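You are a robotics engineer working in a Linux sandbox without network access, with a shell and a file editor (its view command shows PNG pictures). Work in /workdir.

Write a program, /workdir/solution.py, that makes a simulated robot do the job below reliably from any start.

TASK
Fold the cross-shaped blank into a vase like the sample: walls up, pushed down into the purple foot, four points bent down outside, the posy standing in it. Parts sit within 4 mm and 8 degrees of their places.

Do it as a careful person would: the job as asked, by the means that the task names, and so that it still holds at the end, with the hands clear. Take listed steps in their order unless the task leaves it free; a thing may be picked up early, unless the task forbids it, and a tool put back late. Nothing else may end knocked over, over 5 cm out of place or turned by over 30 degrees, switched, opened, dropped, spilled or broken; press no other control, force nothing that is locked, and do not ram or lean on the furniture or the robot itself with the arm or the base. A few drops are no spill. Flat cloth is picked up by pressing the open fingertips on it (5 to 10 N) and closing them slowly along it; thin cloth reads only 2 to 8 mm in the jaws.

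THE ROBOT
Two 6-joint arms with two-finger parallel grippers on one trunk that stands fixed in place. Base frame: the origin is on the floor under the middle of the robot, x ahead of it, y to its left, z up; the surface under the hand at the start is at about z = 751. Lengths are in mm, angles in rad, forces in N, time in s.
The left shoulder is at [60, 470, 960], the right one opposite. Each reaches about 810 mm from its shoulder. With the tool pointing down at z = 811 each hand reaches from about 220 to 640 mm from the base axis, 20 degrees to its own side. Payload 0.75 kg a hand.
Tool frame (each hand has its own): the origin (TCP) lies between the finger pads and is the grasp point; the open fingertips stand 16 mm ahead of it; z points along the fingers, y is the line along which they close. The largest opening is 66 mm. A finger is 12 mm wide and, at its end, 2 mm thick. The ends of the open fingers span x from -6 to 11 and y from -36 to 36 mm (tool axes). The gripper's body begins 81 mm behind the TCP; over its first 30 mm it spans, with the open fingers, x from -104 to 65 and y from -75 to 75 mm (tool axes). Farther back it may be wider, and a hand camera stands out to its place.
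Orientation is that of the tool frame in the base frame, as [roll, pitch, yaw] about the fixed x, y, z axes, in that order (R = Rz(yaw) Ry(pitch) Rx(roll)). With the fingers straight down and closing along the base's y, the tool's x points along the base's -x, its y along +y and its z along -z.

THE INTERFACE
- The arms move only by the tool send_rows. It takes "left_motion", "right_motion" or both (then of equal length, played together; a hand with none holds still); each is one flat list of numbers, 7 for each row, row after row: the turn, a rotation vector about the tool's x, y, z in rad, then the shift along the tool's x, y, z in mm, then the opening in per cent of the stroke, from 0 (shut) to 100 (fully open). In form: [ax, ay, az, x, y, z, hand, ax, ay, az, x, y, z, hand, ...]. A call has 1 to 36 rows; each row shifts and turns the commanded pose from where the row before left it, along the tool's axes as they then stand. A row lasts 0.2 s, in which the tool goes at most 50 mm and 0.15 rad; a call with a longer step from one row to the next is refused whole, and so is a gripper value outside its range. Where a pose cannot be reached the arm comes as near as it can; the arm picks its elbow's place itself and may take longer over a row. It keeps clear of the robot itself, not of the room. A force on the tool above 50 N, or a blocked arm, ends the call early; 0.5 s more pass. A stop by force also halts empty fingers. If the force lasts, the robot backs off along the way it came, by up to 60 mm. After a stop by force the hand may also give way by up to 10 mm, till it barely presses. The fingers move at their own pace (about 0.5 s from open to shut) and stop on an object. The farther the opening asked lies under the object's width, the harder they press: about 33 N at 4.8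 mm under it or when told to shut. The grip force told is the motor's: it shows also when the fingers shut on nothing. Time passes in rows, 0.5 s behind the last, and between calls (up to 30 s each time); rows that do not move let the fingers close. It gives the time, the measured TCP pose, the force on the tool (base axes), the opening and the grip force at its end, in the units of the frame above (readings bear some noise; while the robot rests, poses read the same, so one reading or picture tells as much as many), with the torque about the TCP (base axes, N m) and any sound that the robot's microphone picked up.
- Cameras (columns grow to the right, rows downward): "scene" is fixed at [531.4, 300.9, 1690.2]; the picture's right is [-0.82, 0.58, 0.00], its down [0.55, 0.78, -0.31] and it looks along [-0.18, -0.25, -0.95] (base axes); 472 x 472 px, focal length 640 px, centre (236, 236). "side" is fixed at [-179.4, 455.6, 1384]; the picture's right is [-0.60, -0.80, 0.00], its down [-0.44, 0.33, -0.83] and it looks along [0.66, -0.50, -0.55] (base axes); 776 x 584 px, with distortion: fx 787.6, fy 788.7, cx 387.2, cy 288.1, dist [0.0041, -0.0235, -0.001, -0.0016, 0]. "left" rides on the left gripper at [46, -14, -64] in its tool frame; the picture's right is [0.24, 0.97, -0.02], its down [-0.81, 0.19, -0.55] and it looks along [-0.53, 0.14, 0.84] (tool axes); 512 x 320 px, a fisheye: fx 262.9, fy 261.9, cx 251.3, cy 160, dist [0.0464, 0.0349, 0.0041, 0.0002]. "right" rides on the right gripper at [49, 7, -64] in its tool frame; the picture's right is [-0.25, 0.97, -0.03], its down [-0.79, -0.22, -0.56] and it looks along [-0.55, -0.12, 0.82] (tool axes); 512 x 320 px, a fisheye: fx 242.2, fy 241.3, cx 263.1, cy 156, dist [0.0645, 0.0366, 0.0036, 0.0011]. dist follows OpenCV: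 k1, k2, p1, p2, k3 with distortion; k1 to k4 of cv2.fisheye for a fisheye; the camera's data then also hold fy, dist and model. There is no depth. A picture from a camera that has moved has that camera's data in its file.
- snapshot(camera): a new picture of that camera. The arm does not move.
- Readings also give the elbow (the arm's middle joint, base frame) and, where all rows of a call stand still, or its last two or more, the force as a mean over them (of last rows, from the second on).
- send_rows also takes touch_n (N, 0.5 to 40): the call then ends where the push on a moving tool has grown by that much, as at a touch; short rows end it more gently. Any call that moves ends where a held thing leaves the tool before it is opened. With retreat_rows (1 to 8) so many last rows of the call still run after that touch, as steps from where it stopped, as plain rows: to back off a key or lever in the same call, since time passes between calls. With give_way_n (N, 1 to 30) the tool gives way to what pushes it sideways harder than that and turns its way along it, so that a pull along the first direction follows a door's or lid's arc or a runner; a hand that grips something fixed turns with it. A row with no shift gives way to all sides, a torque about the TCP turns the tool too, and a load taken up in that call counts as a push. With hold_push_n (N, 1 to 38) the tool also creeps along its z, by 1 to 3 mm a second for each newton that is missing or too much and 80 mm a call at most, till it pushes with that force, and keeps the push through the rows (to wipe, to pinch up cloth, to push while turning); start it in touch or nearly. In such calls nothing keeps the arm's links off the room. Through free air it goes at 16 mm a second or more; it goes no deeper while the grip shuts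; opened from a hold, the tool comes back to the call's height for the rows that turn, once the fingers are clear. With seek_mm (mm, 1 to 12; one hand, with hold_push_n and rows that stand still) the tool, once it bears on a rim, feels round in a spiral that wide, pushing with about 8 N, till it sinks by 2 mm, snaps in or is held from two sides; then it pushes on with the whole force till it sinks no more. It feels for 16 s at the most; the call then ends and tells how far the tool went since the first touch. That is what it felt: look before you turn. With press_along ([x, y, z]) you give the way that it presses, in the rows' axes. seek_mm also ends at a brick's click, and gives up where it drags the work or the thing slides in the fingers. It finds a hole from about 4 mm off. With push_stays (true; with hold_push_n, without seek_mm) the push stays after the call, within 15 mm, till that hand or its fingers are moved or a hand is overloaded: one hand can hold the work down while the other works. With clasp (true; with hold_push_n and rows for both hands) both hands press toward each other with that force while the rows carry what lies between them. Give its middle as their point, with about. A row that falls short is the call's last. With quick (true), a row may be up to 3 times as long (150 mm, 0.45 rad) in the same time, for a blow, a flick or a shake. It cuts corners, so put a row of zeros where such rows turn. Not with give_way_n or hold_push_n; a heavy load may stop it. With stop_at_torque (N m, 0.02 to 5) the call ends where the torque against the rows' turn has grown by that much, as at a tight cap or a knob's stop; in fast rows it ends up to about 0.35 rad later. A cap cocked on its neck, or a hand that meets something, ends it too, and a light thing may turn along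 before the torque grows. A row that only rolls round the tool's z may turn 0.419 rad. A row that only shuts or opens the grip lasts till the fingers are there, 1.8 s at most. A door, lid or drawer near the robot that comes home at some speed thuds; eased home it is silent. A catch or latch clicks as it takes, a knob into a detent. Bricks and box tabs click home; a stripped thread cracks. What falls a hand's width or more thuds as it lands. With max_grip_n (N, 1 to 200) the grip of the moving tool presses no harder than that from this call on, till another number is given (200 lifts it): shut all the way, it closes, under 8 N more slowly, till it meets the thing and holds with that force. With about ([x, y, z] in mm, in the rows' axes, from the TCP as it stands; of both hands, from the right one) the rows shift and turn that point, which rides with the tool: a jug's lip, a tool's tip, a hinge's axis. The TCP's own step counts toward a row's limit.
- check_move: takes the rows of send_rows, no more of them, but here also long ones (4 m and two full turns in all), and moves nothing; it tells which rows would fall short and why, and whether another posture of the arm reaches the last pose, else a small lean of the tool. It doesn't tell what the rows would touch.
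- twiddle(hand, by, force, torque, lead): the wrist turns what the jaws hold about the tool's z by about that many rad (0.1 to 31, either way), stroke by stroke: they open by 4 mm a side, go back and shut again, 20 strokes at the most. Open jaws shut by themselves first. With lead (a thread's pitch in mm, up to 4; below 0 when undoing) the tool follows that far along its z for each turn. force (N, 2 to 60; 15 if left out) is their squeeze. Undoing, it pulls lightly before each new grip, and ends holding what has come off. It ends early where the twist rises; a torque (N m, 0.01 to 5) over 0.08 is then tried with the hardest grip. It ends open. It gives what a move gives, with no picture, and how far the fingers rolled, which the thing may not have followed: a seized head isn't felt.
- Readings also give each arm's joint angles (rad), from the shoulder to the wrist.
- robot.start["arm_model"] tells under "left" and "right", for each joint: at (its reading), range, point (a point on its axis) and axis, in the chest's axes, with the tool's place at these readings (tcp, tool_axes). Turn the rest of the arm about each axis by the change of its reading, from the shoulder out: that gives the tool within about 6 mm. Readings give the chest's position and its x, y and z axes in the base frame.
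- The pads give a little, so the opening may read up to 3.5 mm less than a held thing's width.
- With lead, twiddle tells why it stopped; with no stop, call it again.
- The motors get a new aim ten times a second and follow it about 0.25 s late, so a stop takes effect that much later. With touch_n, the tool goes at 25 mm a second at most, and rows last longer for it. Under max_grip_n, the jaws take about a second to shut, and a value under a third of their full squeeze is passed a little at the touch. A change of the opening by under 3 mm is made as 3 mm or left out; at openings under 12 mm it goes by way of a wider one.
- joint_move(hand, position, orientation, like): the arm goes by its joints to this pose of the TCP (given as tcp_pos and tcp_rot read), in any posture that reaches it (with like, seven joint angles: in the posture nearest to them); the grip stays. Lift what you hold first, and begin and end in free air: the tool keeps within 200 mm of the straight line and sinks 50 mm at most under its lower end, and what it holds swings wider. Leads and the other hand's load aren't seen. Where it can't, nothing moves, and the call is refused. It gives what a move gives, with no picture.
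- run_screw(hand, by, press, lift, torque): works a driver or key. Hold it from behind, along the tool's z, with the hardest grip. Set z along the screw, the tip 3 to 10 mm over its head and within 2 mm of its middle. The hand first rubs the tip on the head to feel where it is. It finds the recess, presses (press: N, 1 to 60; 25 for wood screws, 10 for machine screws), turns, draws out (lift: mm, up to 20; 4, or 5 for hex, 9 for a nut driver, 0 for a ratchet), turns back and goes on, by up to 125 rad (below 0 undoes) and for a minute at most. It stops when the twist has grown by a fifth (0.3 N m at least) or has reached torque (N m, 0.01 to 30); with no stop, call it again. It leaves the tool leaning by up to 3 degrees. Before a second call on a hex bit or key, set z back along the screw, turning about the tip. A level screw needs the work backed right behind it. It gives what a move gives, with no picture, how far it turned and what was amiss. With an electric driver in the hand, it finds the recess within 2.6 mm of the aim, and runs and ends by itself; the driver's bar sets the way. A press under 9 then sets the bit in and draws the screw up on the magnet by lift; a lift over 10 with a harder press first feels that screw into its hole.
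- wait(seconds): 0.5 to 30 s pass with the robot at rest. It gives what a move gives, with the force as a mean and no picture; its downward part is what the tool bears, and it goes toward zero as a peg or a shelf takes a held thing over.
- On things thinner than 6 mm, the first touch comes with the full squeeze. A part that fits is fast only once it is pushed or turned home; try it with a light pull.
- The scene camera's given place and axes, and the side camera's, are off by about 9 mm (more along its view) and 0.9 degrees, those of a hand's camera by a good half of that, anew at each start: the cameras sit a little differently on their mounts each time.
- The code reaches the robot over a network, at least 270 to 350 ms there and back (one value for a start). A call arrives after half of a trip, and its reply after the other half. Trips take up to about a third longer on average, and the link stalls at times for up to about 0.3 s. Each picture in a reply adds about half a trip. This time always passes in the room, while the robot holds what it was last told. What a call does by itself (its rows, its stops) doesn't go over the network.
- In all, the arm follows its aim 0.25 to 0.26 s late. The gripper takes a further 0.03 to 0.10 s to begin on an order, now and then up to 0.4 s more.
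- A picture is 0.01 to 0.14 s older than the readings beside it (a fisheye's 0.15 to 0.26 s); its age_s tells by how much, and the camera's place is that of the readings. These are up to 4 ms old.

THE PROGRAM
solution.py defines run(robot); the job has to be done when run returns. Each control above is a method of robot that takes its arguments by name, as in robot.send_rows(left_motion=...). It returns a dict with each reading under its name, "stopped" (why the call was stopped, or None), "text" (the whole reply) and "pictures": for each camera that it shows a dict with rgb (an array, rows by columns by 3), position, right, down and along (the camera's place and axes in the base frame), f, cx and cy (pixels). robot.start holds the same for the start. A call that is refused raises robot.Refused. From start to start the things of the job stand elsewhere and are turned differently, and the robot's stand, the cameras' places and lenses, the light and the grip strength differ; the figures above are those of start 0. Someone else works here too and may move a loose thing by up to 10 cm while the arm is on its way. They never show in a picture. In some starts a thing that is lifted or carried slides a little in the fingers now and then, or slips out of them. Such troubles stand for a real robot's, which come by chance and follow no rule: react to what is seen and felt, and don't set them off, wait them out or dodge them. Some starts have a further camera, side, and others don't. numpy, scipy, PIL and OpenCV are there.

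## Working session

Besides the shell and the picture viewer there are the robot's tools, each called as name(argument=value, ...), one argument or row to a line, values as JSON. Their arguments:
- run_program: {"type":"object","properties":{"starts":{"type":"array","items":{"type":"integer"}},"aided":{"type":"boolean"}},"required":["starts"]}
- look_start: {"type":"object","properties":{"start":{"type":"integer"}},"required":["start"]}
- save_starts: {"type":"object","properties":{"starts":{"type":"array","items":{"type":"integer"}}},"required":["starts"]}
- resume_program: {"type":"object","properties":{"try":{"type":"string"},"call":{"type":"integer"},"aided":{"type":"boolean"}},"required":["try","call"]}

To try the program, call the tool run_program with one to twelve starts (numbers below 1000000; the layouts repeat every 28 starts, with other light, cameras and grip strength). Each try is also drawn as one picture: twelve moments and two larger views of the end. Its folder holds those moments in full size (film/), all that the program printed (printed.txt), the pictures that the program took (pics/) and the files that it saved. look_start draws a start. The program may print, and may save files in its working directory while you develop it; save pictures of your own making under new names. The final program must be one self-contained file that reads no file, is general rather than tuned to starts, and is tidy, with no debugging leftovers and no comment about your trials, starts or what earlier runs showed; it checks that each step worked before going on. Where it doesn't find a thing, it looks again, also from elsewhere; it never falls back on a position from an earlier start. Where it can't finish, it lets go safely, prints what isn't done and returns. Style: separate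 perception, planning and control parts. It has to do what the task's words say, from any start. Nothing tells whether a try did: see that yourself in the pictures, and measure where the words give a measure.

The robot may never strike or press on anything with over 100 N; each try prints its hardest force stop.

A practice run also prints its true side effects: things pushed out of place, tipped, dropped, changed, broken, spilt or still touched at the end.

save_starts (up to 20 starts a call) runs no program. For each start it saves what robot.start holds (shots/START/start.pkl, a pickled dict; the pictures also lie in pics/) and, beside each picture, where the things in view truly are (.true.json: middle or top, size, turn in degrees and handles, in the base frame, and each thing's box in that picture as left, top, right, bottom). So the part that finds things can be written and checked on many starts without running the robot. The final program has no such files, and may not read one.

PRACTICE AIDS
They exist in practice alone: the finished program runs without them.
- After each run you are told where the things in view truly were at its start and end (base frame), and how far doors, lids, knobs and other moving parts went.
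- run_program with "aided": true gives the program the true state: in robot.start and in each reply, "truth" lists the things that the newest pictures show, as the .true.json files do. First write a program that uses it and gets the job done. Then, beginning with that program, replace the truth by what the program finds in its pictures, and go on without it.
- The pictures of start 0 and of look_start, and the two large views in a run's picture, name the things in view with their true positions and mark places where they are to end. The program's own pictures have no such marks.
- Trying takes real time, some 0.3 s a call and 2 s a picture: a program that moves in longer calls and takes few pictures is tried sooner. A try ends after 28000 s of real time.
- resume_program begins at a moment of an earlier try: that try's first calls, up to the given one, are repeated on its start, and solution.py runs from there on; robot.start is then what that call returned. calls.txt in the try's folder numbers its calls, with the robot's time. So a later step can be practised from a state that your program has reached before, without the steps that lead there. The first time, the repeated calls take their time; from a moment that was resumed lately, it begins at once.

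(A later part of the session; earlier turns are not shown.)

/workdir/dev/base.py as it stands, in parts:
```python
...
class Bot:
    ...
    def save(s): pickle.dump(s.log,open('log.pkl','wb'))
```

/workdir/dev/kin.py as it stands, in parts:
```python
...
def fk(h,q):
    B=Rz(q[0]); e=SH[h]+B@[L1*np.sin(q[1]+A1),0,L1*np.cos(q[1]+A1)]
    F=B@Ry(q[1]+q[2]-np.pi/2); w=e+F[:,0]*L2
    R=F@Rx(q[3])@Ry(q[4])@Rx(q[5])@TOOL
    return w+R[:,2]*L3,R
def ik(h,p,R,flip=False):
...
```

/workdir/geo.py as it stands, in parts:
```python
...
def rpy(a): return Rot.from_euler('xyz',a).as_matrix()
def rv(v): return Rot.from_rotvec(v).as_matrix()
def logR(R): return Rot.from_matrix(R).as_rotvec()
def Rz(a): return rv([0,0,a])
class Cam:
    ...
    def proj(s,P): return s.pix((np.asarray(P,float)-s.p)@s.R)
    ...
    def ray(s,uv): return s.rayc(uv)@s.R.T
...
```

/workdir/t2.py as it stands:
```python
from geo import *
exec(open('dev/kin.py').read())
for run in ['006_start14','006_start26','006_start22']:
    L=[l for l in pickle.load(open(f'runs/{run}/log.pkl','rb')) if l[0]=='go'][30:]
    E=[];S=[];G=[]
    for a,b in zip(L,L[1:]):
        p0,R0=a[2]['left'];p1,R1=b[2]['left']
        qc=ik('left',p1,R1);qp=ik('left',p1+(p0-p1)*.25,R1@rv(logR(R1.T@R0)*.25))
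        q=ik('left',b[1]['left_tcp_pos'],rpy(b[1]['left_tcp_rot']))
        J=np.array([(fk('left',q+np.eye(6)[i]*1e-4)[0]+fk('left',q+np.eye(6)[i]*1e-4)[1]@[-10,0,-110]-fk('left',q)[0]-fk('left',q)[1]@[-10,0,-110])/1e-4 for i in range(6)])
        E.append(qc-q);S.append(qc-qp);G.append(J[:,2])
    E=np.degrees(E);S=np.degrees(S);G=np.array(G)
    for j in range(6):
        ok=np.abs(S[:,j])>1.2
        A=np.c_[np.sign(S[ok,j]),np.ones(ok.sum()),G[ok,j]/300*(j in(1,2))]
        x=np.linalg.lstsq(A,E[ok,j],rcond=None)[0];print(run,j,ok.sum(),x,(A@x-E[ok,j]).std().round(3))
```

View /workdir/v/a.png

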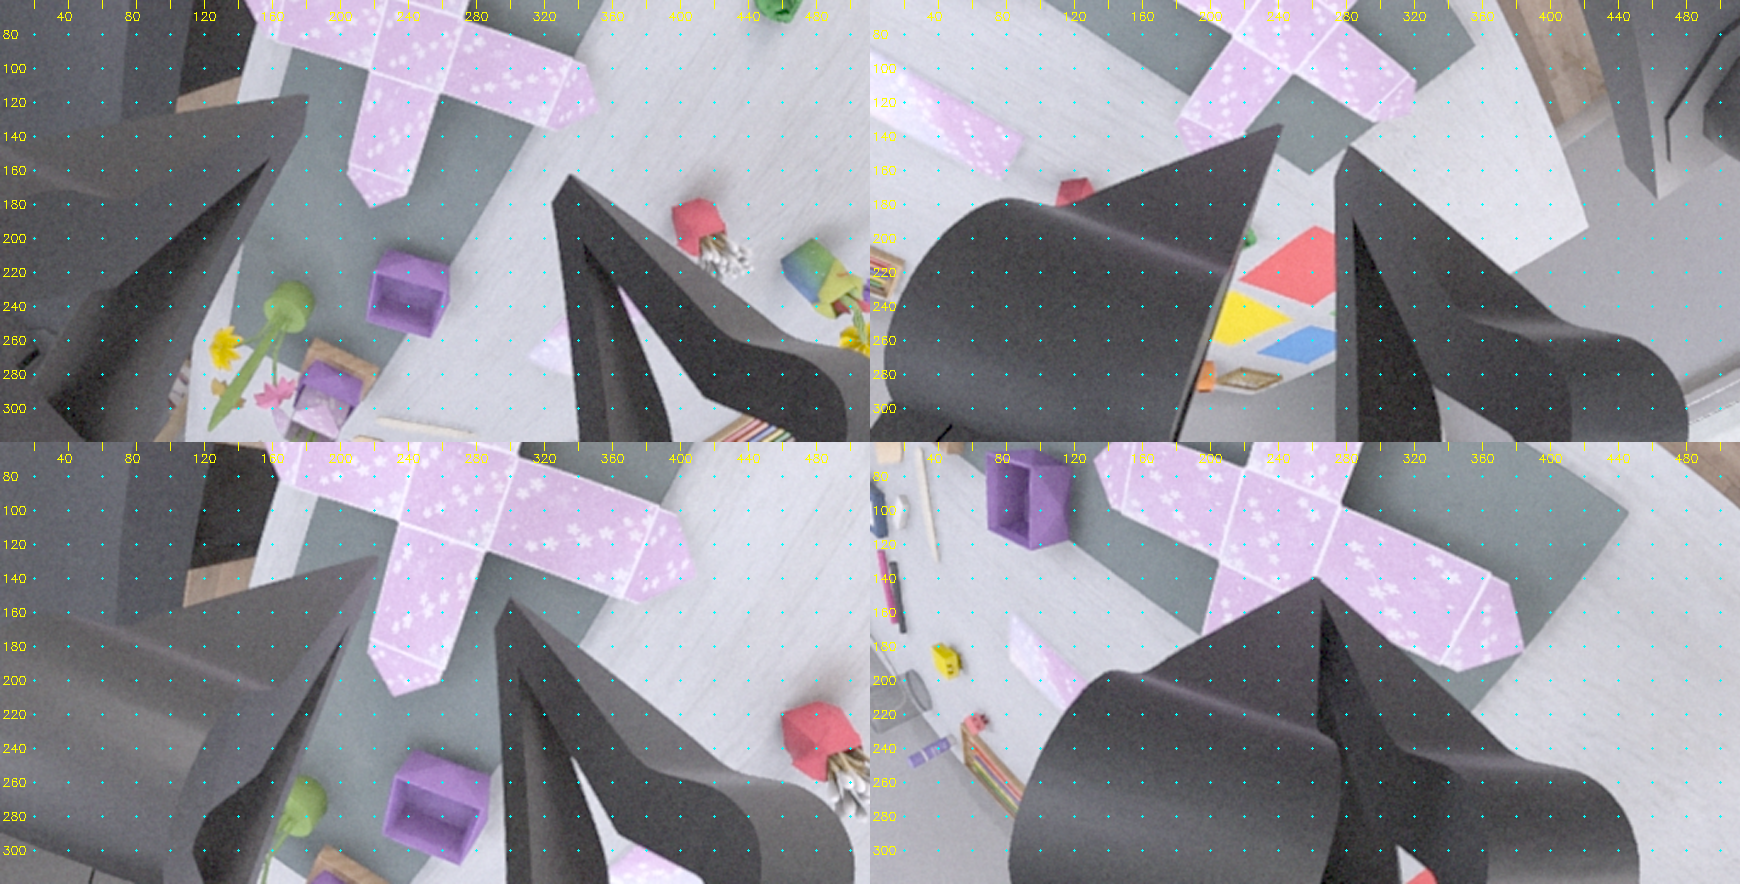

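```bash
cd /workdir && cat >> t2.py <<'E'
    if '14' in run: print(np.c_[E,S][:16].round(2))
E
python3 t2.py | sed -n 7,23p
cat > m2.py <<'E'
from geo import *
L=pickle.load(open('runs/006_start14/log.pkl','rb'))
S=[(L[i-1][1],l[1]['pictures']['left']) for i,l in enumerate(L) if l[0]=='snap']
r,pic=S[3];c=Cam(pic);R=rpy(r['left_tcp_rot']);c.p=R.T@(c.p-r['left_tcp_pos'])+[1.3,-2.05,-4.0];c.R=rv(np.radians([-.41,-.84,0]))@R.T@c.R
print(c.p)
def tri(obs):
    A=[];b=[]
    for dy,(X,Y) in obs:
        uv=np.array([(X%870)/1.7,(Y%442)/1.7+60]);d=c.ray(uv);P=np.eye(3)-np.outer(d,d);A.append(P);b.append(P@(c.p-[0,dy,0]))
    return np.linalg.lstsq(np.vstack(A),np.concatenate(b),rcond=None)[0]
print('L tip',tri([(-33,(308,96)),(-8,(1283,125)),(-16.25,(378,556))]))
print('R tip',tri([(33,(570,174)),(8,(1349,146)),(16.25,(510,598))]))
print('R tip far',tri([(33,(553,202)),(8,(1335,177)),(16.25,(495,628))]))
print('R knee',tri([(33,(790,341)),(8,(1548,320)),(16.25,(723,771)),(0,(1497,759))]))
print('L knee',tri([(-8,(1057,205)),(0,(1141,674))]))
print('hole apex',tri([(33,(583,241)),(8,(1352,209)),(16.25,(517,666))]))
E
python3 m2.py
```

```text
[[  0.04  -0.57  -0.5    0.07  -0.2   -0.69   5.16  -0.28  -1.68  -9.84   0.88  -1.78]
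 [ -0.11  -0.5    0.38   0.07  -0.01   0.41  -0.01  -2.61   5.89   4.59  -6.98  14.52]
 [  0.2    0.34  -0.81   0.33   0.45   0.13   2.09  11.26 -20.79  -2.34  18.57   5.75]
 [ -0.27   0.43  -0.53   0.33  -0.01  -0.37  -3.52   2.37  -3.44   2.45   4.14 -31.54]
 [ -0.03   0.34   0.19   0.62   0.05  -0.16   7.43   1.35   0.47  -8.16   2.95  26.15]
 [ -0.6   -0.84   0.59   0.71  -0.43  -0.05  -2.31  -2.76   3.65   3.22  -4.17  14.61]
 [  0.21   0.2   -0.46   0.46  -0.08  -0.71   1.34   2.85  -3.31  -3.28   2.37 -19.16]
 [ -0.28  -0.8    0.83   0.43  -0.49  -0.01  -6.23  -4.11   6.93   8.86  -6.75   6.03]
 [  0.17   0.01   0.19   0.6   -0.34  -0.22   3.48  13.98 -21.14  -5.63  16.33   0.04]
 [  0.03  -1.43   0.89   0.27  -0.49  -0.06   2.09  -2.31   5.57  -2.7   -4.16   0.53]
 [ -0.28  -1.     0.79   0.66  -0.18  -0.77  -5.67  -2.05   2.46   8.9   -2.28  -5.98]
 [  0.18  -0.53   0.15   0.55   0.09  -0.86   0.07  -4.38   3.99  -1.24  -3.24 -24.85]
 [ -0.13   0.26   0.08   0.29  -0.35  -0.17  -1.13   9.45 -11.27   2.03   8.14   1.87]
 [  0.23  -0.85   0.75   0.23  -0.61   0.03   8.4   -5.07  10.06 -16.05  -5.53  19.66]
 [ -0.44  -0.51   0.44   1.51  -0.3   -1.15  -2.37  -2.21   2.38   4.25  -3.16   0.34]
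 [ -0.32   0.36  -0.61   0.64  -0.18  -0.16  -1.23   1.26  -2.64   3.42   1.58  18.21]]
006_start26 0 25 [ 0.21 -0.04  0.  ] 0.12
[ 50.   -16.18 -67.7 ]
L tip [ 8.94 -0.88 13.98]
R tip [ 8.68 -0.56 13.15]
R tip far [-0.66 -0.61 13.05]
R knee [ 21.92  16.05 -42.18]
L knee [ 24.39 -22.94 -43.59]
hole apex [ 3.65  0.26 -5.41]
```

```bash
cd /workdir && cat > t2.py <<'E'
from geo import *
exec(open('dev/kin.py').read())
def jac(h,q):
    p,R=fk(h,q);J=[]
    for i in range(6):
        a,A=fk(h,q+np.eye(6)[i]*1e-5);J.append(np.r_[(a-p)/1e-2,logR(A@R.T)/1e-5])
    return np.array(J).T
for run in ['006_start14','006_start22']:
    L=[l for l in pickle.load(open(f'runs/{run}/log.pkl','rb')) if l[0]=='go'][1:]
    E=[];T=[]
    for b in L:
        qc=ik('left',*b[2]['left']);r=b[1]
        q=ik('left',r['left_tcp_pos'],rpy(r['left_tcp_rot']))
        E.append(qc-q);T.append(-jac('left',q).T@np.r_[r.get('left_mean force',r['left_ft_force']),r['left_moment']])
    E=np.array(E);T=np.array(T)
    for j in range(6):
      for sl in (slice(0,29),slice(29,None)):
        A=np.c_[E[sl,j],np.ones(len(E[sl]))];x=np.linalg.lstsq(A,T[sl,j],rcond=None)[0];print(j,x,(A@x-T[sl,j]).std().round(2),T[sl,j].std().round(2),end=' | ')
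      print()
    if '14' in run:
      Q=np.array([ik('left',b[1]['left_tcp_pos'],rpy(b[1]['left_tcp_rot'])) for b in L[:29]])
      print(np.degrees(np.c_[Q-Q[0],E[:29]])[::1,[0,1,2,4,6,7,8,10]])
E
python3 t2.py
```

```text
0 [57.52  0.06] 0.16 0.28 | 0 [63.14  0.17] 0.49 0.57 | 
1 [38.86 -0.19] 0.97 1.02 | 1 [-12.73  -0.46] 0.87 0.88 | 
2 [255.78   0.82] 0.76 2.24 | 2 [282.09  -0.89] 1.5 3.02 | 
3 [22.69 -0.02] 0.16 0.17 | 3 [ 3.11 -0.05] 0.25 0.25 | 
4 [-243.95    0.44] 1.09 1.23 | 4 [-156.54   -0.83] 1.8 1.9 | 
5 [15.13  0.06] 0.03 0.05 | 5 [6.92 0.06] 0.07 0.09 | 
[[ 0.    0.    0.    0.    0.05 -0.59  0.31 -0.05]
 [-0.01 -0.07  0.02  0.05  0.06 -0.61  0.01  0.26]
 [ 0.01 -0.17  0.05  0.46  0.04 -0.58 -0.3   0.21]
 [ 0.03 -0.23  0.08  0.84  0.02 -0.6  -0.62  0.19]
 [-0.02 -0.23 -0.15  1.24  0.07 -0.68 -0.68  0.16]
 [ 0.04 -0.33 -0.33  1.53  0.01 -0.64 -0.78  0.23]
 [ 0.02 -0.43 -0.56  1.84  0.03 -0.62 -0.85  0.28]
 [ 0.02 -0.43 -0.56  1.84  0.03 -0.55 -0.56 -0.09]
 [ 0.01 -0.47 -0.52  1.49  0.05 -0.44 -0.3  -0.09]
 [ 0.05 -0.47 -0.5   1.14  0.   -0.36 -0.04 -0.1 ]
 [ 0.07 -0.46 -0.53  0.76 -0.02 -0.3   0.27 -0.08]
 [ 0.03 -0.45 -0.43  0.38  0.02 -0.22  0.46 -0.07]
 [ 0.02 -0.45 -0.04 -0.01  0.03 -0.14  0.35 -0.04]
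 [ 0.03 -0.48  0.26 -0.29  0.02 -0.04  0.32 -0.12]
 [ 0.03 -0.46  0.42 -0.67  0.02  0.04  0.44 -0.1 ]
 [ 0.03 -0.45  0.79 -1.05  0.02  0.11  0.34 -0.08]
 [-0.04 -0.45  1.09 -1.42  0.09  0.2   0.31 -0.07]
 [-0.04 -0.45  1.09 -1.42  0.31  0.42  0.01  0.01]
 [ 0.14 -0.37  1.06 -1.4   0.36  0.56 -0.27  0.07]
 [ 0.37 -0.17  1.1  -1.43  0.36  0.59 -0.62  0.19]
 [ 0.58  0.01  1.03 -1.38  0.37  0.64 -0.87  0.23]
 [ 0.84  0.3   0.72 -1.26  0.33  0.57 -0.87  0.2 ]
 [ 1.17  0.56  0.36 -1.12  0.22  0.53 -0.83  0.16]
 [ 1.18  0.55  0.38 -1.13 -0.01  0.32 -0.53  0.07]
 [ 1.18  0.57  0.34 -1.12 -0.23  0.07 -0.18 -0.03]
 [ 1.2   0.54  0.39 -1.19 -0.48 -0.12  0.09 -0.05]
 [ 0.94  0.53  0.42 -1.24 -0.44 -0.34  0.37 -0.08]
 [ 0.65  0.54  0.66 -1.36 -0.37 -0.57  0.44 -0.04]
 [ 0.46  0.47  1.05 -1.53 -0.41 -0.72  0.35  0.04]]
0 [39.52  0.2 ] 0.17 0.21 | 0 [30.38  0.14] 0.46 0.49 | 
1 [43.31 -0.02] 0.86 0.92 | 1 [-17.65  -0.46] 0.49 0.52 | 
2 [236.04   0.55] 1.23 2.11 | 2 [268.39  -0.04] 1.72 2.74 | 
3 [-82.46   0.55] 0.13 0.14 | 3 [ 7.67 -0.11] 0.2 0.21 | 
4 [-68.23   0.57] 1.13 1.15 | 4 [-136.4   -0.5] 1.68 1.75 | 
5 [16.53  0.11] 0.04 0.06 | 5 [4.94 0.06] 0.09 0.1 | 
```

```bash
cd /workdir && cat > t3.py <<'E'
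from geo import *
import json,glob,os
def feats(rgb):
    g=np.log(cv2.GaussianBlur(rgb.astype(np.float32),(0,0),1.0)+12)
    return np.dstack([g.mean(2),(g[...,0]+g[...,2])/2-g[...,1],g[...,2]-g[...,0]])
from collections import defaultdict
S=defaultdict(list)
for s in sorted(os.listdir('shots'),key=int):
    d=pickle.load(open(f'shots/{s}/start.pkl','rb'))
    for cn,pic in d['pictures'].items():
        f=f'shots/{s}/pics/000_{cn}.true.json'
        if not os.path.exists(f): continue
        T={t['name']:t for t in json.load(open(f))['things']}
        if 'blossom vase blank' not in T or 'folding board' not in T or cn=='right': continue
        c=Cam(pic);F=feats(pic['rgb']);H,W=F.shape[:2]
        def at(P):
            u=c.proj(P).astype(int);ok=(u>=0).all(1)&(u[:,0]<W)&(u[:,1]<H);return F[u[ok,1],u[ok,0]]
        def grid(t,a,b,z):
            g=np.mgrid[-1:1:20j,-1:1:20j].reshape(2,-1).T*[a,b]
            return np.c_[g,0*g[:,0]]@Rz(np.radians(t['yaw'])).T+[*t['centre'][:2],z]
        f=F.reshape(-1,3);f=f[(np.abs(f[:,1])<0.2)&(np.abs(f[:,2])<0.35)];hi=np.percentile(f[:,0],90);w=np.median(f[f[:,0]>hi-0.3],0);S['white'].append(w)
        b=T['folding board'];z=b['foot_top_z'][0]+8
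        v=at(grid(b,270,90,z))-w;v=v[(v[:,0]<-0.3)&(v[:,1]<-0.015)&(v[:,1]>-0.2)]
        if len(v)>30:S['board'].append(np.median(v,0))
        v=np.r_[at(grid(T['blossom vase blank'],80,15,z+31)),at(grid(T['blossom vase blank'],15,80,z+31))]-w;v=v[v[:,0]>-0.45]
        if len(v)>30:S['blank'].append(np.median(v,0))
        if 'purple vase foot' in T:
            v=at(grid(T['purple vase foot'],35,35,z+20))-w;v=v[v[:,1]>0.2]
            if len(v)>60:S['foot'].append(np.median(v,0));S['footlo'].append(np.percentile(v,10,axis=0));S['foothi'].append(np.percentile(v,90,axis=0))
        if 'paper posy' in T:
            v=at(grid(T['paper posy'],35,35,z+20))-w;v=v[(v[:,1]<-0.25)&(v[:,2]>2*v[:,1])]
            if len(v)>30:S['posy'].append(np.median(v,0))
        if cn=='left':
            v=F[190:230,20:80].reshape(-1,3)-w;S['finger'].append(np.median(v,0))
for k,v in S.items():
    print(k,len(v),*[np.percentile(np.array(v)[:,j],[0,5,50,95,100]) for j in range(3)])
E
python3 t3.py
```

```text
Traceback (most recent call last):
  File "/workdir/t3.py", line 23, in <module>
    v=at(grid(b,270,90,z))-w;v=v[(v[:,0]<-0.3)&(v[:,1]<-0.015)&(v[:,1]>-0.2)]
      ~~^^^^^^^^^^^^^^^^^^
  File "/workdir/t3.py", line 17, in at
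    u=c.proj(P).astype(int);ok=(u>=0).all(1)&(u[:,0]<W)&(u[:,1]<H);return F[u[ok,1],u[ok,0]]
      ~~~~~~^^^
  File "/workdir/geo.py", line 26, in proj
    def proj(s,P): return s.pix((np.asarray(P,float)-s.p)@s.R)
                          ~~~~~^^^^^^^^^^^^^^^^^^^^^^^^^^^^^^^
  File "/workdir/geo.py", line 22, in pix
    if s.k:
       ^^^
ValueError: The truth value of an array with more than one element is ambiguous. Use a.any() or a.all()
```

```bash
cd /workdir && sed -i 's/if s.k:/if s.k is not None:/' geo.py && python3 t3.py; python3 -c "
import pickle,os
for s in sorted(os.listdir('shots'),key=int)[:35:2]:
    d=pickle.load(open(f'shots/{s}/start.pkl','rb'))['pictures']
    print(s,[(k,d[k].get('model'),d[k]['rgb'].shape[:2],int(d[k]['f'])) for k in ('scene','side')],[int(x) for x in d['side']['position']])
"
```

```text
white 102 [5.03 5.21 5.36 5.55 5.58] [-0.09 -0.06 -0.    0.05  0.07] [-0.16 -0.12 -0.02  0.09  0.16]
board 102 [-0.94 -0.88 -0.75 -0.58 -0.53] [-0.1  -0.06 -0.04 -0.03 -0.02] [-0.14  0.01  0.07  0.11  0.13]
blank 102 [-0.3  -0.19 -0.03  0.13  0.17] [0.06 0.12 0.16 0.19 0.2 ] [-0.04 -0.02  0.    0.03  0.06]
foot 94 [-1.26 -1.06 -0.87 -0.63 -0.48] [0.39 0.41 0.46 0.52 0.56] [-0.05  0.13  0.21  0.25  0.26]
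footlo 94 [-1.66 -1.43 -1.21 -0.95 -0.83] [0.28 0.32 0.4  0.46 0.5 ] [-0.09  0.06  0.16  0.2   0.23]
foothi 94 [-0.86 -0.76 -0.57 -0.19 -0.16] [0.43 0.45 0.53 0.62 0.67] [0.09 0.19 0.25 0.31 0.34]
posy 85 [-1.17 -1.   -0.81 -0.55 -0.38] [-0.54 -0.52 -0.46 -0.39 -0.33] [-0.74 -0.53 -0.41 -0.32 -0.29]
finger 34 [-2.31 -2.21 -1.53 -1.34 -1.29] [-0.05 -0.03  0.01  0.03  0.04] [-0.19 -0.13 -0.05  0.    0.03]
0 [('scene', None, (472, 472), 640), ('side', 'radial', (584, 776), 787)] [-179, 455, 1384]
2 [('scene', None, (472, 472), 648), ('side', 'radial', (584, 776), 716)] [1096, 400, 1616]
4 [('scene', None, (472, 472), 513), ('side', 'radial', (584, 776), 803)] [925, 455, 1346]
6 [('scene', None, (472, 472), 648), ('side', 'radial', (584, 776), 811)] [-126, 385, 1523]
8 [('scene', None, (472, 472), 648), ('side', 'radial', (584, 776), 795)] [-430, 498, 1577]
10 [('scene', None, (472, 472), 648), ('side', 'radial', (584, 776), 741)] [922, 245, 1413]
12 [('scene', None, (472, 472), 648), ('side', 'radial', (584, 776), 749)] [-147, 438, 1414]
14 [('scene', None, (472, 472), 498), ('side', 'radial', (584, 776), 795)] [-81, -149, 1535]
16 [('scene', None, (472, 472), 648), ('side', 'radial', (584, 776), 795)] [839, 124, 1535]
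18 [('scene', None, (472, 472), 507), ('side', 'radial', (584, 776), 795)] [871, 443, 1398]
20 [('scene', None, (472, 472), 532), ('side', 'radial', (584, 776), 779)] [850, 570, 1442]
22 [('scene', None, (472, 472), 648), ('side', 'radial', (584, 776), 717)] [925, 396, 1482]
24 [('scene', None, (472, 472), 493), ('side', 'radial', (584, 776), 795)] [-488, 557, 1540]
26 [('scene', None, (472, 472), 485), ('side', 'radial', (584, 776), 787)] [-162, 419, 1436]
28 [('scene', None, (472, 472), 588), ('side', 'radial', (584, 776), 787)] [-65, 237, 1593]
45 [('scene', None, (472, 472), 558), ('side', 'radial', (584, 776), 779)] [-217, 363, 1327]
83 [('scene', None, (472, 472), 505), ('side', 'radial', (584, 776), 811)] [943, 471, 1442]
500027 [('scene', None, (472, 472), 648), ('side', 'radial', (584, 776), 795)] [-150, 341, 1459]
```

```bash
cd /workdir && mkdir -p src && cat > src/00_head.py <<'E'
"""Fold a cross-shaped card blank into a vase in its purple foot and stand the posy in it.

Parts: geometry, arm model, perception, control, planning, and the job's steps.
Lengths are in mm and angles in rad; a pose is a pair (position, rotation matrix).
"""
import itertools

import cv2
import numpy as np
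from scipy.spatial import ConvexHull

# ======================================================================================
# Geometry
# ======================================================================================

DEG = np.pi / 180
QUARTER = np.pi / 2
UP = np.array([0.0, 0.0, 1.0])


class Setback(Exception):
    """A step did not work out."""


def rot_x(a):
    c, s = np.cos(a), np.sin(a)
    return np.array([[1, 0, 0], [0, c, -s], [0, s, c]])


def rot_y(a):
    c, s = np.cos(a), np.sin(a)
    return np.array([[c, 0, s], [0, 1, 0], [-s, 0, c]])


def rot_z(a):
    c, s = np.cos(a), np.sin(a)
    return np.array([[c, -s, 0], [s, c, 0], [0, 0, 1]])


def turn(vector):
    """Rotation matrix of a rotation vector."""
    return cv2.Rodrigues(np.array(vector, float))[0]


def turn_vector(rot):
    """Rotation vector of a rotation matrix."""
    skew = np.array([rot[2, 1] - rot[1, 2], rot[0, 2] - rot[2, 0], rot[1, 0] - rot[0, 1]]) / 2
    sine, cosine = np.linalg.norm(skew), (np.trace(rot) - 1) / 2
    if sine < 1e-7:
        return skew if cosine > 0 else cv2.Rodrigues(np.array(rot))[0].ravel()
    return skew * np.arctan2(sine, cosine) / sine


def length(v):
    return np.linalg.norm(v, axis=-1)


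def unit(v):
    v = np.asarray(v, float)
    return v / np.maximum(length(v), 1e-9)[..., None]


def heading(angle):
    """Level unit vector at a bearing."""
    return np.array([np.cos(angle), np.sin(angle), 0.0])


def bearing(v):
    return np.arctan2(v[1], v[0])


def wrap(angle, period=2 * np.pi):
    return (angle + period / 2) % period - period / 2


def ramp(value, zero, one):
    """0 at `zero`, 1 at `one`, straight between and level beyond."""
    return np.clip((value - zero) / (one - zero), 0, 1)


def place(pose, points):
    return np.asarray(points, float) @ pose[1].T + pose[0]


def unplace(pose, points):
    return (np.asarray(points, float) - pose[0]) @ pose[1]


def compose(a, b):
    return a[0] + a[1] @ b[0], a[1] @ b[1]


def invert(pose):
    return -pose[0] @ pose[1], pose[1].T


def nudged(pose, change):
    """The pose shifted and turned along its own axes by six small numbers."""
    return compose(pose, (change[:3], turn(change[3:])))


def blend(a, b, share):
    return a[0] + share * (b[0] - a[0]), a[1] @ turn(share * turn_vector(a[1].T @ b[1]))


def tool_axes(pointing, closing):
    """Tool rotation with the fingers along `pointing` that close along `closing`."""
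    z = unit(pointing)
    x = unit(np.cross(closing, z))
    return np.column_stack([x, np.cross(z, x), z])


def grid(*ranges):
    """All combinations of the given coordinates, one to a row."""
    return np.array(list(itertools.product(*ranges)), float)


E
cat > src/10_arm.py <<'E'
# ======================================================================================
# Arm model
# ======================================================================================

SIDES = ("left", "right")
SHOULDER = {"left": np.array([60.0, 470.0, 960.0]), "right": np.array([60.0, -470.0, 960.0])}
JOINT_SIGNS = {"left": np.array([-1, 1, 1, -1, 1, -1]), "right": np.ones(6)}
JOINT_MIN = np.array([-3.0, -1.7, 0.40, -2.95, -1.75, -2.95])
JOINT_MAX = np.array([3.0, 1.18, 3.0, 2.95, 2.12, 2.95])
UPPER_ARM, UPPER_ARM_SKEW, FOREARM, HAND = 305.85, 0.196, 300.0, 199.8
FLANGE = np.array([[0.0, 0.0, 1.0], [0.0, 1.0, 0.0], [-1.0, 0.0, 0.0]])
FULL_GAP = 66.0


def arm_links(side, q):
    """Elbow, wrist and tool rotation at the joint angles q."""
    base = rot_z(q[0])
    lean = q[1] + UPPER_ARM_SKEW
    elbow = SHOULDER[side] + base @ [UPPER_ARM * np.sin(lean), 0, UPPER_ARM * np.cos(lean)]
    forearm = base @ rot_y(q[1] + q[2] - QUARTER)
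    rot = forearm @ rot_x(q[3]) @ rot_y(q[4]) @ rot_x(q[5]) @ FLANGE
    return elbow, elbow + FOREARM * forearm[:, 0], rot


def tool_pose(side, q):
    _, wrist, rot = arm_links(side, q)
    return wrist + HAND * rot[:, 2], rot


def joint_angles(side, pose, near=None):
    """Joint angles of a tool pose (of the two wrist postures the one nearer to `near`)."""
    wrist = pose[0] - HAND * pose[1][:, 2] - SHOULDER[side]
    span = np.clip(length(wrist), 50, UPPER_ARM + FOREARM - 0.01)
    at_shoulder = np.arccos((UPPER_ARM**2 + span**2 - FOREARM**2) / (2 * UPPER_ARM * span))
    at_elbow = np.arccos((UPPER_ARM**2 + FOREARM**2 - span**2) / (2 * UPPER_ARM * FOREARM))
    arm = [bearing(wrist),
           np.arctan2(length(wrist[:2]), wrist[2]) - at_shoulder - UPPER_ARM_SKEW,
           np.pi - at_elbow + UPPER_ARM_SKEW]
    m = (rot_z(arm[0]) @ rot_y(arm[1] + arm[2] - QUARTER)).T @ pose[1] @ FLANGE.T
    bend = np.arccos(np.clip(m[0, 0], -1, 1))
    postures = [np.array(arm + [np.arctan2(s * m[1, 0], -s * m[2, 0]), s * bend,
                                np.arctan2(s * m[0, 1], s * m[0, 2])]) for s in (1, -1)]
    if near is None:
        return min(postures, key=lambda q: abs(q[3]))
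    postures = [near + wrap(q - near) for q in postures]
    return min(postures, key=lambda q: length(q - near))


def joint_room(q):
    """Distance of a posture from the nearest joint limit; negative where it is out of reach."""
    return min((q - JOINT_MIN).min(), (JOINT_MAX - q).min())


E
cat > src/20_vision.py <<'E'
# ======================================================================================
# Perception: pictures, edges and least squares
# ======================================================================================

class Unknown:
    """Numbers that the pictures refine, with a Gaussian prior."""

    def __init__(self, value, spread):
        self.value = np.array(value, float)
        self.prior = self.value.copy()
        self.spread = np.broadcast_to(np.array(spread, float), self.value.shape).copy()


def pose_error(shift, angle):
    return Unknown(np.zeros(6), [shift] * 3 + [angle] * 3)


def told_pose(picture):
    """A camera's pose as its picture tells it."""
    u, _, v = np.linalg.svd(np.array([picture[k] for k in ("right", "down", "along")], float).T)
    return np.array(picture["position"], float), u @ v


def read_pose(reading, side):
    """A tool's pose as the motors tell it."""
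    roll, pitch, yaw = reading[side + "_tcp_rot"]
    return np.array(reading[side + "_tcp_pos"], float), rot_z(yaw) @ rot_y(pitch) @ rot_x(roll)


class Lens:
    def __init__(self, picture):
        self.focal = np.array([picture["f"], picture.get("fy", picture["f"])], float)
        self.centre = np.array([picture["cx"], picture["cy"]], float) - 0.5
        self.fisheye = picture.get("model") == "fisheye"
        self.dist = np.array(picture.get("dist", np.zeros(5)), float)

    def fisheye_gain(self, angle):
        k, square = self.dist, angle * angle
        return 1 + square * (k[0] + square * (k[1] + square * (k[2] + square * k[3])))

    def pixels(self, points):
        """Pixels of points given in the camera's axes."""
        if self.fisheye:
            off_axis = np.maximum(np.hypot(points[..., 0], points[..., 1]), 1e-9)
            angle = np.arctan2(off_axis, points[..., 2])
            flat = points[..., :2] * (angle * self.fisheye_gain(angle) / off_axis)[..., None]
        else:
            k1, k2, p1, p2, k3 = self.dist
            depth = np.maximum(points[..., 2], 1.0)
            x, y = points[..., 0] / depth, points[..., 1] / depth
            r2 = np.minimum(x * x + y * y, 1.0)
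            gain = 1 + r2 * (k1 + r2 * (k2 + r2 * k3))
            flat = np.stack([x * gain + 2 * p1 * x * y + p2 * (r2 + 2 * x * x),
                             y * gain + 2 * p2 * x * y + p1 * (r2 + 2 * y * y)], -1)
        return flat * self.focal + self.centre

    def rays(self, pixels):
        """Unit directions of pixels in the camera's axes."""
        flat = (np.asarray(pixels, float) - self.centre) / self.focal
        if not self.fisheye:
            rays = np.concatenate([flat, np.ones_like(flat[..., :1])], -1)
            for _ in range(4):
                rays[..., :2] += (pixels - self.pixels(rays)) / self.focal
            return unit(rays)
        angle = radius = length(flat)[..., None]
        for _ in range(12):
            angle = radius / self.fisheye_gain(angle)
        return np.concatenate([unit(flat) * np.sin(angle), np.cos(angle)], -1)


class FixedCamera:
    """A camera in the room, which sits a little off its told pose."""

    def __init__(self, name):
        self.name = name
        self.error = pose_error(9, 0.9 * DEG)
        self.unknowns = [self.error]

    def anchor(self, picture, near):
        return told_pose(picture)

    def pose(self, told):
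        return nudged(told, self.error.value)


class HandCamera:
    """A camera on a hand: both its mount and the arm's joint readings are a little off."""

    def __init__(self, side, mount):
        self.name = side
        self.told_mount = mount
        self.error = pose_error(5, 0.5 * DEG)
        self.joint_error = Unknown(np.zeros(6), np.array([1.2, 0.8, 0.8, 2.5, 2.5, 2.5]) * DEG)
        self.unknowns = [self.error, self.joint_error]

    def mount(self):
        return nudged(self.told_mount, self.error.value)

    def anchor(self, picture, near):
        """The joint readings at which a picture was taken."""
        return joint_angles(self.name, compose(told_pose(picture), invert(self.told_mount)), near)

    def pose(self, q):
        return compose(tool_pose(self.name, q + self.joint_error.value), self.mount())


def sample(image, pixels, outside=np.nan):
    """Values of a float picture between its pixels."""
    flat = np.asarray(pixels, np.float32).reshape(-1, 2)
    padded = np.resize(flat, (len(flat) // 1024 + 1, 1024, 2))
    values = cv2.remap(image, padded[..., 0], padded[..., 1], cv2.INTER_LINEAR,
                       borderMode=cv2.BORDER_CONSTANT, borderValue=(outside,) * 4)
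    values = values.reshape((-1,) + image.shape[2:])[:len(flat)]
    return values.reshape(np.shape(pixels)[:-1] + image.shape[2:])


def colour_maps(rgb):
    """How well each pixel fits each material (0 to 1), judged against the table's white."""
    logs = np.log(cv2.GaussianBlur(rgb, (0, 0), 0.8) + 12)
    tones = np.dstack([logs.mean(2), (logs[..., 0] + logs[..., 2]) / 2 - logs[..., 1],
                       logs[..., 2] - logs[..., 0]])
    some = tones[::3, ::3].reshape(-1, 3)
    grey = some[(np.abs(some[:, 1]) < 0.11) & (np.abs(some[:, 2]) < 0.3)]
    grey = grey if len(grey) > 100 else some
    white = np.median(grey[grey[:, 0] > np.percentile(grey[:, 0], 95) - 0.3], axis=0)
    light, magenta, blue = np.moveaxis(tones - white, 2, 0)
    plain = ramp(np.abs(magenta + 0.02), 0.2, 0.12)
    return {
        "board": ramp(light, -0.25, -0.42) * ramp(light, -1.35, -1.1) * plain
        * ramp(blue, -0.25, -0.15),
        "table": ramp(light, -0.55, -0.35) * ramp(np.abs(magenta), 0.1, 0.06),
        "dark": ramp(light, -0.25, -0.45) * plain,
        "black": ramp(light, -0.9, -1.15) * plain,
        "bright": ramp(light, -0.55, -0.35),
        "lilac": ramp(magenta, 0.04, 0.09) * ramp(magenta, 0.33, 0.26) * ramp(blue, -0.3, -0.18),
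        "purple": ramp(magenta, 0.24, 0.34) * ramp(blue, -0.18, -0.05),
        "green": ramp(magenta, -0.17, -0.28) * ramp(blue - 1.7 * magenta, -0.05, 0.1),
    }


class View:
    """One picture with its camera's geometry."""

    def __init__(self, camera, picture, near=None, gap=None):
        self.camera = camera
        self.lens = Lens(picture)
        self.anchor = camera.anchor(picture, near)
        self.gap = gap
        self.rgb = cv2.GaussianBlur(np.asarray(picture["rgb"], np.float32), (0, 0), 0.6)
        self.maps = colour_maps(self.rgb)
        self.play = pose_error(0.5, 0.12 * DEG) if gap is not None else pose_error(1e-3, 1e-6)
        self.unknowns = camera.unknowns + [self.play]
        self.clear = np.ones(self.rgb.shape[:2], np.float32)

    def pose(self):
        return nudged(self.camera.pose(self.anchor), self.play.value)

    def project(self, points):
        return self.lens.pixels(unplace(self.pose(), points))

    def on_level(self, pixels, height):
        """Where the rays of pixels meet a level plane."""
        origin, rot = self.pose()
        rays = self.lens.rays(pixels) @ rot.T
        return origin + rays * ((height - origin[2]) / np.minimum(rays[..., 2:], -1e-3))

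    def shows(self, material, points):
        """A material's map at points; NaN where they are outside or behind the fingers."""
        pixels = self.project(points)
        hidden = sample(self.clear, pixels, 0) < 0.5
        return np.where(hidden, np.nan, sample(self.maps[material], pixels))


def edge_samples(edges, step):
    """Points along edges (start, end, a point inside); each with one ahead and one inward."""
    rows = [np.zeros((0, 3, 3))]
    for start, end, inner in np.asarray(edges, float):
        count = max(1, int(length(end - start) / step))
        points = start + np.outer((np.arange(count) + 0.5) / count, end - start)
        rows.append(np.stack([points, points + 0.2 * unit(end - start),
                              points + 0.2 * unit(inner - points)], 1))
    return np.concatenate(rows)


class Outline:
    """The edges of one shape as found in one view, within `span` pixels of where expected."""

    NOISE = 0.6

    def __init__(self, view, shape, span):
        self.view, self.shape, self.span = view, shape, span
        self.unknowns = shape.depends_on(view)
        found = [self.search(edge_samples(edges, shape.STEP), inside, outside)
                 for edges, inside, outside in shape.edges(view) if len(edges)]
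        found.append((np.zeros((0, 3)), np.zeros((0, 2)), np.zeros((0, 2)), np.zeros((0, 3))))
        self.points, self.pixels, self.normals, self.expected = map(np.concatenate, zip(*found))

    def search(self, samples, inside, outside):
        """The best step from `inside` to `outside` (or bright line) across each edge sample."""
        view = self.view
        at, ahead, inward = np.moveaxis(self.shape.pixels(view, samples), 1, 0)
        normals = unit(ahead - at)[:, ::-1] * [1, -1]
        normals *= np.where(((inward - at) * normals).sum(1) > 0, -1, 1)[:, None]
        offsets = np.arange(-self.span - 3, self.span + 3.1, 0.5)
        line = at[:, None] + normals[:, None] * offsets[:, None]
        colours = sample(view.rgb, line)
        member, clear = sample(inside, line, 0), sample(view.clear, line, 0)
        if self.shape.HIDDEN_BY_FINGERS:
            member = member * (clear > 0.5)
        if outside is None:
            level = colours.mean(2)
            contrast = 3 * (level[:, 5:-5] - np.maximum(level[:, :-10], level[:, 10:]))
            fitting = member[:, :-10] * member[:, 10:]
        else:
            contrast = length(colours[:, 3:-7] - colours[:, 7:-3])
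            fitting = member[:, :-10] * sample(outside, line, 0)[:, 10:]
            if self.shape.HIDDEN_BY_FINGERS:
                fitting = fitting * (clear[:, 10:] > 0.5)
        before, here, after = contrast[:, :-2], contrast[:, 1:-1], contrast[:, 2:]
        offsets, fitting = offsets[6:-6], fitting[:, 1:-1]
        peak = (here >= before) & (here > after) & (here > 10) & (fitting > 0.35)
        score = np.where(peak, fitting * np.sqrt(np.abs(here)), 0)
        score = score / (1 + 0.5 * (offsets / self.span) ** 2)
        rows = np.flatnonzero(score.max(1) > 0)
        best = rows, score[rows].argmax(1)
        fine = (before[best] - after[best]) / (before[best] - 2 * here[best] + after[best]) / 4
        pixels = at[rows] + normals[rows] * (offsets[best[1]] + fine)[:, None]
        in_sight = clear[:, clear.shape[1] // 2] > 0.5
        return samples[rows, 0], pixels, normals[rows], samples[in_sight, 0]

    def misfit(self):
        """Distances in pixels between the shape's edges and the found ones."""
        return ((self.shape.pixels(self.view, self.points) - self.pixels) * self.normals).sum(1)

    def matches(self):
        return int((np.abs(self.misfit()) < 1.2).sum())

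    def support(self):
        """Share of the edges in sight that were found where the shape has them."""
        return self.matches() / max(len(self.expected), 12)


def adjust(outlines, free, rounds=3):
    """Robust Gauss-Newton fit of the free unknowns; gives each one's standard deviations."""
    ends = np.cumsum([len(u.value) for u in free])
    columns = {id(u): np.arange(end - len(u.value), end) for u, end in zip(free, ends)}
    spread = np.concatenate([u.spread for u in free])
    for _ in range(rounds):
        normal = np.eye(len(spread))
        slope = np.concatenate([u.value - u.prior for u in free]) / spread
        for outline in outlines:
            own = [u for u in outline.unknowns if id(u) in columns]
            if not own or not len(outline.points):
                continue
            misfit, jacobian = outline.misfit(), []
            for unknown in own:
                for i, step in enumerate(unknown.spread * 1e-4):
                    unknown.value[i] += step
                    jacobian.append((outline.misfit() - misfit) * 1e4)
                    unknown.value[i] -= step
            weight = 1 / (1 + (misfit / max(0.5, outline.span / 5)) ** 2) / Outline.NOISE**2
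            jacobian, index = np.array(jacobian), np.concatenate([columns[id(u)] for u in own])
            normal[np.ix_(index, index)] += (jacobian * weight) @ jacobian.T
            slope[index] += (jacobian * weight) @ misfit
        change = np.linalg.solve(normal, slope) * spread
        for unknown in free:
            unknown.value -= change[columns[id(unknown)]]
    deviation = np.sqrt(np.diag(np.linalg.inv(normal))) * spread
    return [deviation[columns[id(u)]] for u in free]


def fit(pairs, free, spans=(10, 5, 3)):
    """Fit unknowns to (view, shape) pairs, seeking edges in ever narrower bands."""
    for span in spans:
        outlines = [Outline(view, shape, span) for view, shape in pairs]
        for unknown, deviation in zip(free, adjust(outlines, free)):
            unknown.deviation = deviation
    return outlines


E
cat > src/30_shapes.py <<'E'
# ======================================================================================
# Perception: the shapes of the things
# ======================================================================================

class Solid:
    """A convex body, for the edges that bound it as seen from a point."""

    def __init__(self, corners):
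        self.hull = ConvexHull(corners)
        self.middle = self.hull.points.mean(0)
        faces = self.hull.simplices
        self.edges = np.array([[face, other, *np.delete(faces[face], k)]
                               for face, others in enumerate(self.hull.neighbors)
                               for k, other in enumerate(others) if face < other])

    def contour(self, eye):
        facing = self.hull.equations @ np.append(eye, 1) > 0
        ends = self.edges[facing[self.edges[:, 0]] != facing[self.edges[:, 1]], 2:]
        return [(a, b, self.middle) for a, b in self.hull.points[ends]]


def four_ways(points):
    """Points or edges together with their copies at each quarter turn about the vertical."""
    return np.concatenate([np.asarray(points, float) @ rot_z(k * QUARTER).T for k in range(4)])


def ring(radius, height, count=24):
    return np.array([radius * heading(a) + height * UP for a in np.arange(count) * 2 * np.pi / count])


class Shape:
    """A thing with a position, a yaw and a lean (a level rotation vector)."""

    STEP = 4
    HIDDEN_BY_FINGERS = True

    def __init__(self, position, yaw, height_spread=15.0, lean=(0, 0), lean_spread=0.02 * DEG):
        self.where = Unknown([*position, yaw, *lean],
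                             [30, 30, height_spread, 15 * DEG, lean_spread, lean_spread])
        self.unknowns = [self.where]

    @property
    def position(self):
        return self.where.value[:3].copy()

    @property
    def yaw(self):
        return self.where.value[3]

    @property
    def lean(self):
        return length(self.where.value[4:])

    def pose(self):
        return self.position, turn([*self.where.value[4:], 0]) @ rot_z(self.yaw)

    def world(self, points):
        return place(self.pose(), points)

    def eye(self, view):
        """The camera's position in the shape's own axes."""
        return unplace(self.pose(), view.pose()[0])

    def pixels(self, view, points):
        return view.project(self.world(points))

    def depends_on(self, view):
        return view.unknowns + self.unknowns


class Board(Shape):
    """The folding board; its origin is the middle of its top and its y runs along it."""

    STEP = 10
    HALF = np.array([100.0, 290.0])
    THICKNESS, STAND_HEIGHT = 8.0, 30.0
    SOLID = Solid(grid([-100, 100], [-290, 290], [-THICKNESS, 0]))

    def edges(self, view):
        return [(self.SOLID.contour(self.eye(view)), view.maps["dark"], view.maps["table"])]


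class Foot(Shape):
    """The purple foot; its origin is the middle of its underside."""

    STEP = 2.5
    HEIGHT, RIM, FLOOR = 37.0, 31.6, 2.5
    SOLID = Solid(four_ways([[RIM, RIM, HEIGHT], [39, 0, 15], [29, 29, 0]]))
    RIM_LINES = four_ways([[[31, -28, HEIGHT], [31, 28, HEIGHT], [0, 0, HEIGHT]]])

    def edges(self, view):
        purple = view.maps["purple"]
        return [(self.SOLID.contour(self.eye(view)), purple, 1 - purple),
                (self.RIM_LINES, purple, None)]


class Blank(Shape):
    """The flat blank; its origin is the middle of its upper face."""

    BASE, CREASE, SHOULDER, TIP = 25.6, 100.0, 110.0, 131.0
    POINT_HALF = 24.5
    RIM = four_ways([[[x0, s * y0, 0], [x1, s * y1, 0], [x0, 0, 0]] for s in (1, -1)
                     for x0, y0, x1, y1 in [(BASE + 3, BASE, CREASE, BASE),
                                            (CREASE + 1, POINT_HALF, SHOULDER, POINT_HALF),
                                            (SHOULDER, POINT_HALF, TIP, 0)]]) if False else None

    def edges(self, view):
        return [(BLANK_RIM, view.maps["bright"], view.maps["dark"])]


BLANK_RIM = four_ways([[[x0, s * y0, 0], [x1, s * y1, 0], [x0, 0, 0]] for s in (1, -1)
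                       for x0, y0, x1, y1 in [(28.6, 25.6, 100, 25.6), (101, 24.5, 110, 24.5),
                                              (110, 24.5, 131, 0)]])


class Fingers:
    """The hand's own fingers in its camera's view, given in the tool's axes."""

    STEP = 1.5
    HIDDEN_BY_FINGERS = False
    FORM = Unknown([9, -1, 13.5, -0.6, 0.8, 23, -15, 1.5, 19], 3)

    def corners(self):
        a, b, z, i, o, ka, kb, ki, ko = self.FORM.value
        return np.array([[a, i, z], [a, o, z], [b, i, z], [b, o, z],
                         [ka, ki, -42], [ka, ko, -42], [kb, ki, -42], [kb, ko, -42]])

    def edges(self, view):
        eye = view.camera.mount()[0]
        edges = []
        self.at = self.corners()
        for sign in (1, -1):
            solid = Solid((self.corners() + [0, view.gap / 2, 0]) * [1, sign, 1])
            for a, b, m in solid.contour(eye):
                if max(a[2], b[2]) > 0:
                    edges.append((a, b, m))
        return [(edges, view.maps["black"], 1 - view.maps["black"])]

    def pixels(self, view, points):
        c0, c1 = self.at, self.corners()
        sign = np.sign(points[..., 1]); y = np.abs(points[..., 1]) - view.gap / 2
        w = ((points[..., 2] - c0[0, 2]) / (-42 - c0[0, 2]))[..., None, None]
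        s0, s1 = c0[:4] * (1 - w) + c0[4:] * w, c1[:4] * (1 - w) + c1[4:] * w
        u = ((points[..., 0] - s0[..., 0, 0]) / (s0[..., 2, 0] - s0[..., 0, 0]))[..., None]
        v = ((y - s0[..., 0, 1]) / (s0[..., 1, 1] - s0[..., 0, 1]))[..., None]
        p = s1[..., 0, :] + u * (s1[..., 2, :] - s1[..., 0, :]) + v * (s1[..., 1, :] - s1[..., 0, :])
        p[..., 1] = sign * (p[..., 1] + view.gap / 2)
        return view.lens.pixels(unplace(view.camera.mount(), p))

    def depends_on(self, view):
        return [view.camera.error, self.FORM]


def mask_fingers(view, margin=7):
    """Mark the pixels that the hand's own fingers cover."""
    sections = [(14.5, -1, 9, -0.6, 1), (-42, -15, 23, 0, 20), (-52, -18, 26, 0, 34), (-75, -18, 26, 0, 36)]
    covered = np.zeros(view.clear.shape, np.uint8)
    mount = view.camera.mount()
    for sign in (1, -1):
        for a, b in zip(sections, sections[1:]):
            cuts = np.linspace(a, b, 5)
            for pair in zip(cuts, cuts[1:]):
                points = np.concatenate([grid(np.linspace(x0, x1, 3), sign * (view.gap / 2 + np.linspace(y0, y1, 3)), [z])
                                         for z, x0, x1, y0, y1 in pair])
                pixels = np.clip(view.lens.pixels(unplace(mount, points)), -3000, 3000)
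                cv2.fillConvexPoly(covered, cv2.convexHull(np.round(pixels).astype(np.int32)), 1)
    view.clear = 1 - cv2.dilate(covered, np.ones((margin, margin), np.uint8)).astype(np.float32)


E
cat > lib.py <<'E'
import glob,pickle,sys,time,json
for f in sorted(glob.glob('/workdir/src/*.py')): exec(compile(open(f).read(),f,'exec'))
from PIL import Image
np.set_printoptions(precision=2,suppress=True,linewidth=200)
def draw(view,outlines=(),k=2,pts=None,box=None,gamma=1):
    im=cv2.resize((255*(view.rgb/255)**gamma).astype(np.uint8),None,fx=k,fy=k,interpolation=cv2.INTER_CUBIC)
    cs,_=cv2.findContours(cv2.resize((view.clear<.5).astype(np.uint8),None,fx=k,fy=k),cv2.RETR_LIST,cv2.CHAIN_APPROX_NONE);cv2.drawContours(im,cs,-1,(0,90,200),1)
    def dot(u,c): cv2.circle(im,(int((u[0]+.5)*k),int((u[1]+.5)*k)),1,c,-1)
    for o in outlines:
        if o.view is not view: continue
        for u in o.shape.pixels(view,o.expected): dot(u,(255,0,0))
        for u,m in zip(o.pixels,o.misfit()): dot(u,(0,255,0) if abs(m)<1.2 else (255,200,0))
    if pts is not None:
        for u in np.clip(view.project(pts),-999,2000): dot(u,(0,255,255))
    if box: im=im[int(box[1]*k):int(box[3]*k),int(box[0]*k):int(box[2]*k)]
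    return im
def tile(ims,out,cols=3):
    h=max(i.shape[0] for i in ims);w=max(i.shape[1] for i in ims)
    S=np.zeros((h*((len(ims)+cols-1)//cols),w*min(cols,len(ims)),3),np.uint8)
    for k,i in enumerate(ims): S[k//cols*h:k//cols*h+i.shape[0],k%cols*w:k%cols*w+i.shape[1]]=i
    Image.fromarray(S).save(out)
E
cat > t4.py <<'E'
from lib import *
pairs=[];free=[Fingers.FORM];cams=[];allv=[]
for run in ['006_start14','006_start26','006_start22']:
    L=pickle.load(open(f'runs/{run}/log.pkl','rb'));s=L[0][1]
    T={t['name']:t for t in s['truth']}
    cam=HandCamera('left',compose(invert(read_pose(s,'left')),told_pose(s['pictures']['left'])))
    x={'14':[-1.43,.29,-.11,3.08,-.9,-.3,1.3,-2,-4.1,-.41,-.83],'26':[-.39,.46,-.65,1.47,.79,-.49,9,-3.3,-9.3,-.45,.36],'22':[.57,.3,-.48,-.49,1.28,.15,.7,-.5,.3,.33,.66]}[run[-2:]]
    cam.joint_error.value[:]=np.array(x[:6])*DEG;M=cam.told_mount[1];cam.error.value[:]=np.r_[M.T@x[6:9],M.T@[x[9]*DEG,x[10]*DEG,0]]
    V=[View(cam,l[1]['pictures']['left'],gap=L[i-1][1]['left_finger_gap']) for i,l in enumerate(L) if l[0]=='snap']
    for v in V: mask_fingers(v)
    t=T['folding board'];board=Board([*t['centre'][:2],t['foot_top_z'][0]+8],(t['yaw']+90)*DEG)
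    t=T['blossom vase blank'];blank=Blank(t['centre'],t['yaw']*DEG)
    t=T['purple vase foot'];foot=Foot([*t['centre'][:2],t['foot_top_z'][0]],t['yaw']*DEG)
    pairs+=[(v,s) for v in V for s in (board,blank)]+[(v,Fingers()) for v in V if v.gap>5]
    free+=cam.unknowns+[v.play for v in V]+board.unknowns+blank.unknowns
    cams.append((cam,V,board,blank,foot))
t0=time.time();O=fit(pairs,free,(8,4,3,2));print(time.time()-t0)
print(Fingers.FORM.value,Fingers.FORM.deviation)
for cam,V,board,blank,foot in cams:
    print(cam.joint_error.value/DEG,cam.told_mount[1]@cam.error.value[:3],cam.error.value[3:]/DEG)
    P=np.array([v.play.value for v in V]);print('play',P[:,:3].std(0),P[:,3:].std(0)/DEG)
    O+=fit([(v,foot) for v in V],foot.unknowns)
    for s in(board,blank,foot): print((s.where.value-s.where.prior)[:4]/[1,1,1,DEG],np.median(np.concatenate([o.misfit() for o in O if o.shape is s])),np.median(np.abs(np.concatenate([o.misfit() for o in O if o.shape is s]))))
tile([draw(v,O,1.6) for v in [cams[0][1][3],cams[0][1][9],cams[1][1][4],cams[2][1][7]]],'v/a.png',2)
E
python3 t4.py
```

```text
6.53525710105896
[  8.56  -1.24  15.15   0.06   2.01  20.08 -21.66   5.67  26.91] [0.09 0.1  0.21 0.02 0.04 0.11 0.12 0.03 0.1 ]
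[-0.29  0.24 -0.11  3.16 -0.92  0.74] [ 0.86 -1.77 -3.03] [-0.93  0.31 -0.39]
play [0.19 0.19 0.17] [0.05 0.04 0.03]
[ 8.79  6.94 -0.7   0.96] 0.004369461230818657 0.09740850227613915
[6.84 6.32 0.36 0.29] 0.0014073706293478397 0.10259847933741126
[9.72 6.82 0.25 1.  ] 0.017368633915238706 0.361984223834492
[-0.08  0.01 -0.14  1.53  0.7  -0.48] [ 8.88 -3.29 -8.88] [0.15 0.4  0.14]
play [0.19 0.21 0.23] [0.04 0.04 0.03]
[1.34 3.21 0.32 0.63] 0.005236590151716439 0.09589229610809728
[0.14 3.04 1.47 0.59] 0.001088552249921129 0.1144103966270486
[1.35 4.14 1.73 0.93] 0.03352932042902915 0.42237145036545687
[ 0.1   0.01  0.03 -0.52  1.23 -0.52] [ 2.08 -0.35  0.72] [ 0.46 -0.4   0.15]
play [0.16 0.14 0.17] [0.03 0.03 0.03]
[-5.21  0.19 -1.64 -0.52] 0.011082305495997515 0.08334182420880758
[-4.73 -0.15  0.49  0.2 ] 0.004746013808088027 0.09589604616254846
[-5.34  0.38  0.54  0.3 ] -0.20598091808145658 0.5046257909961588
```

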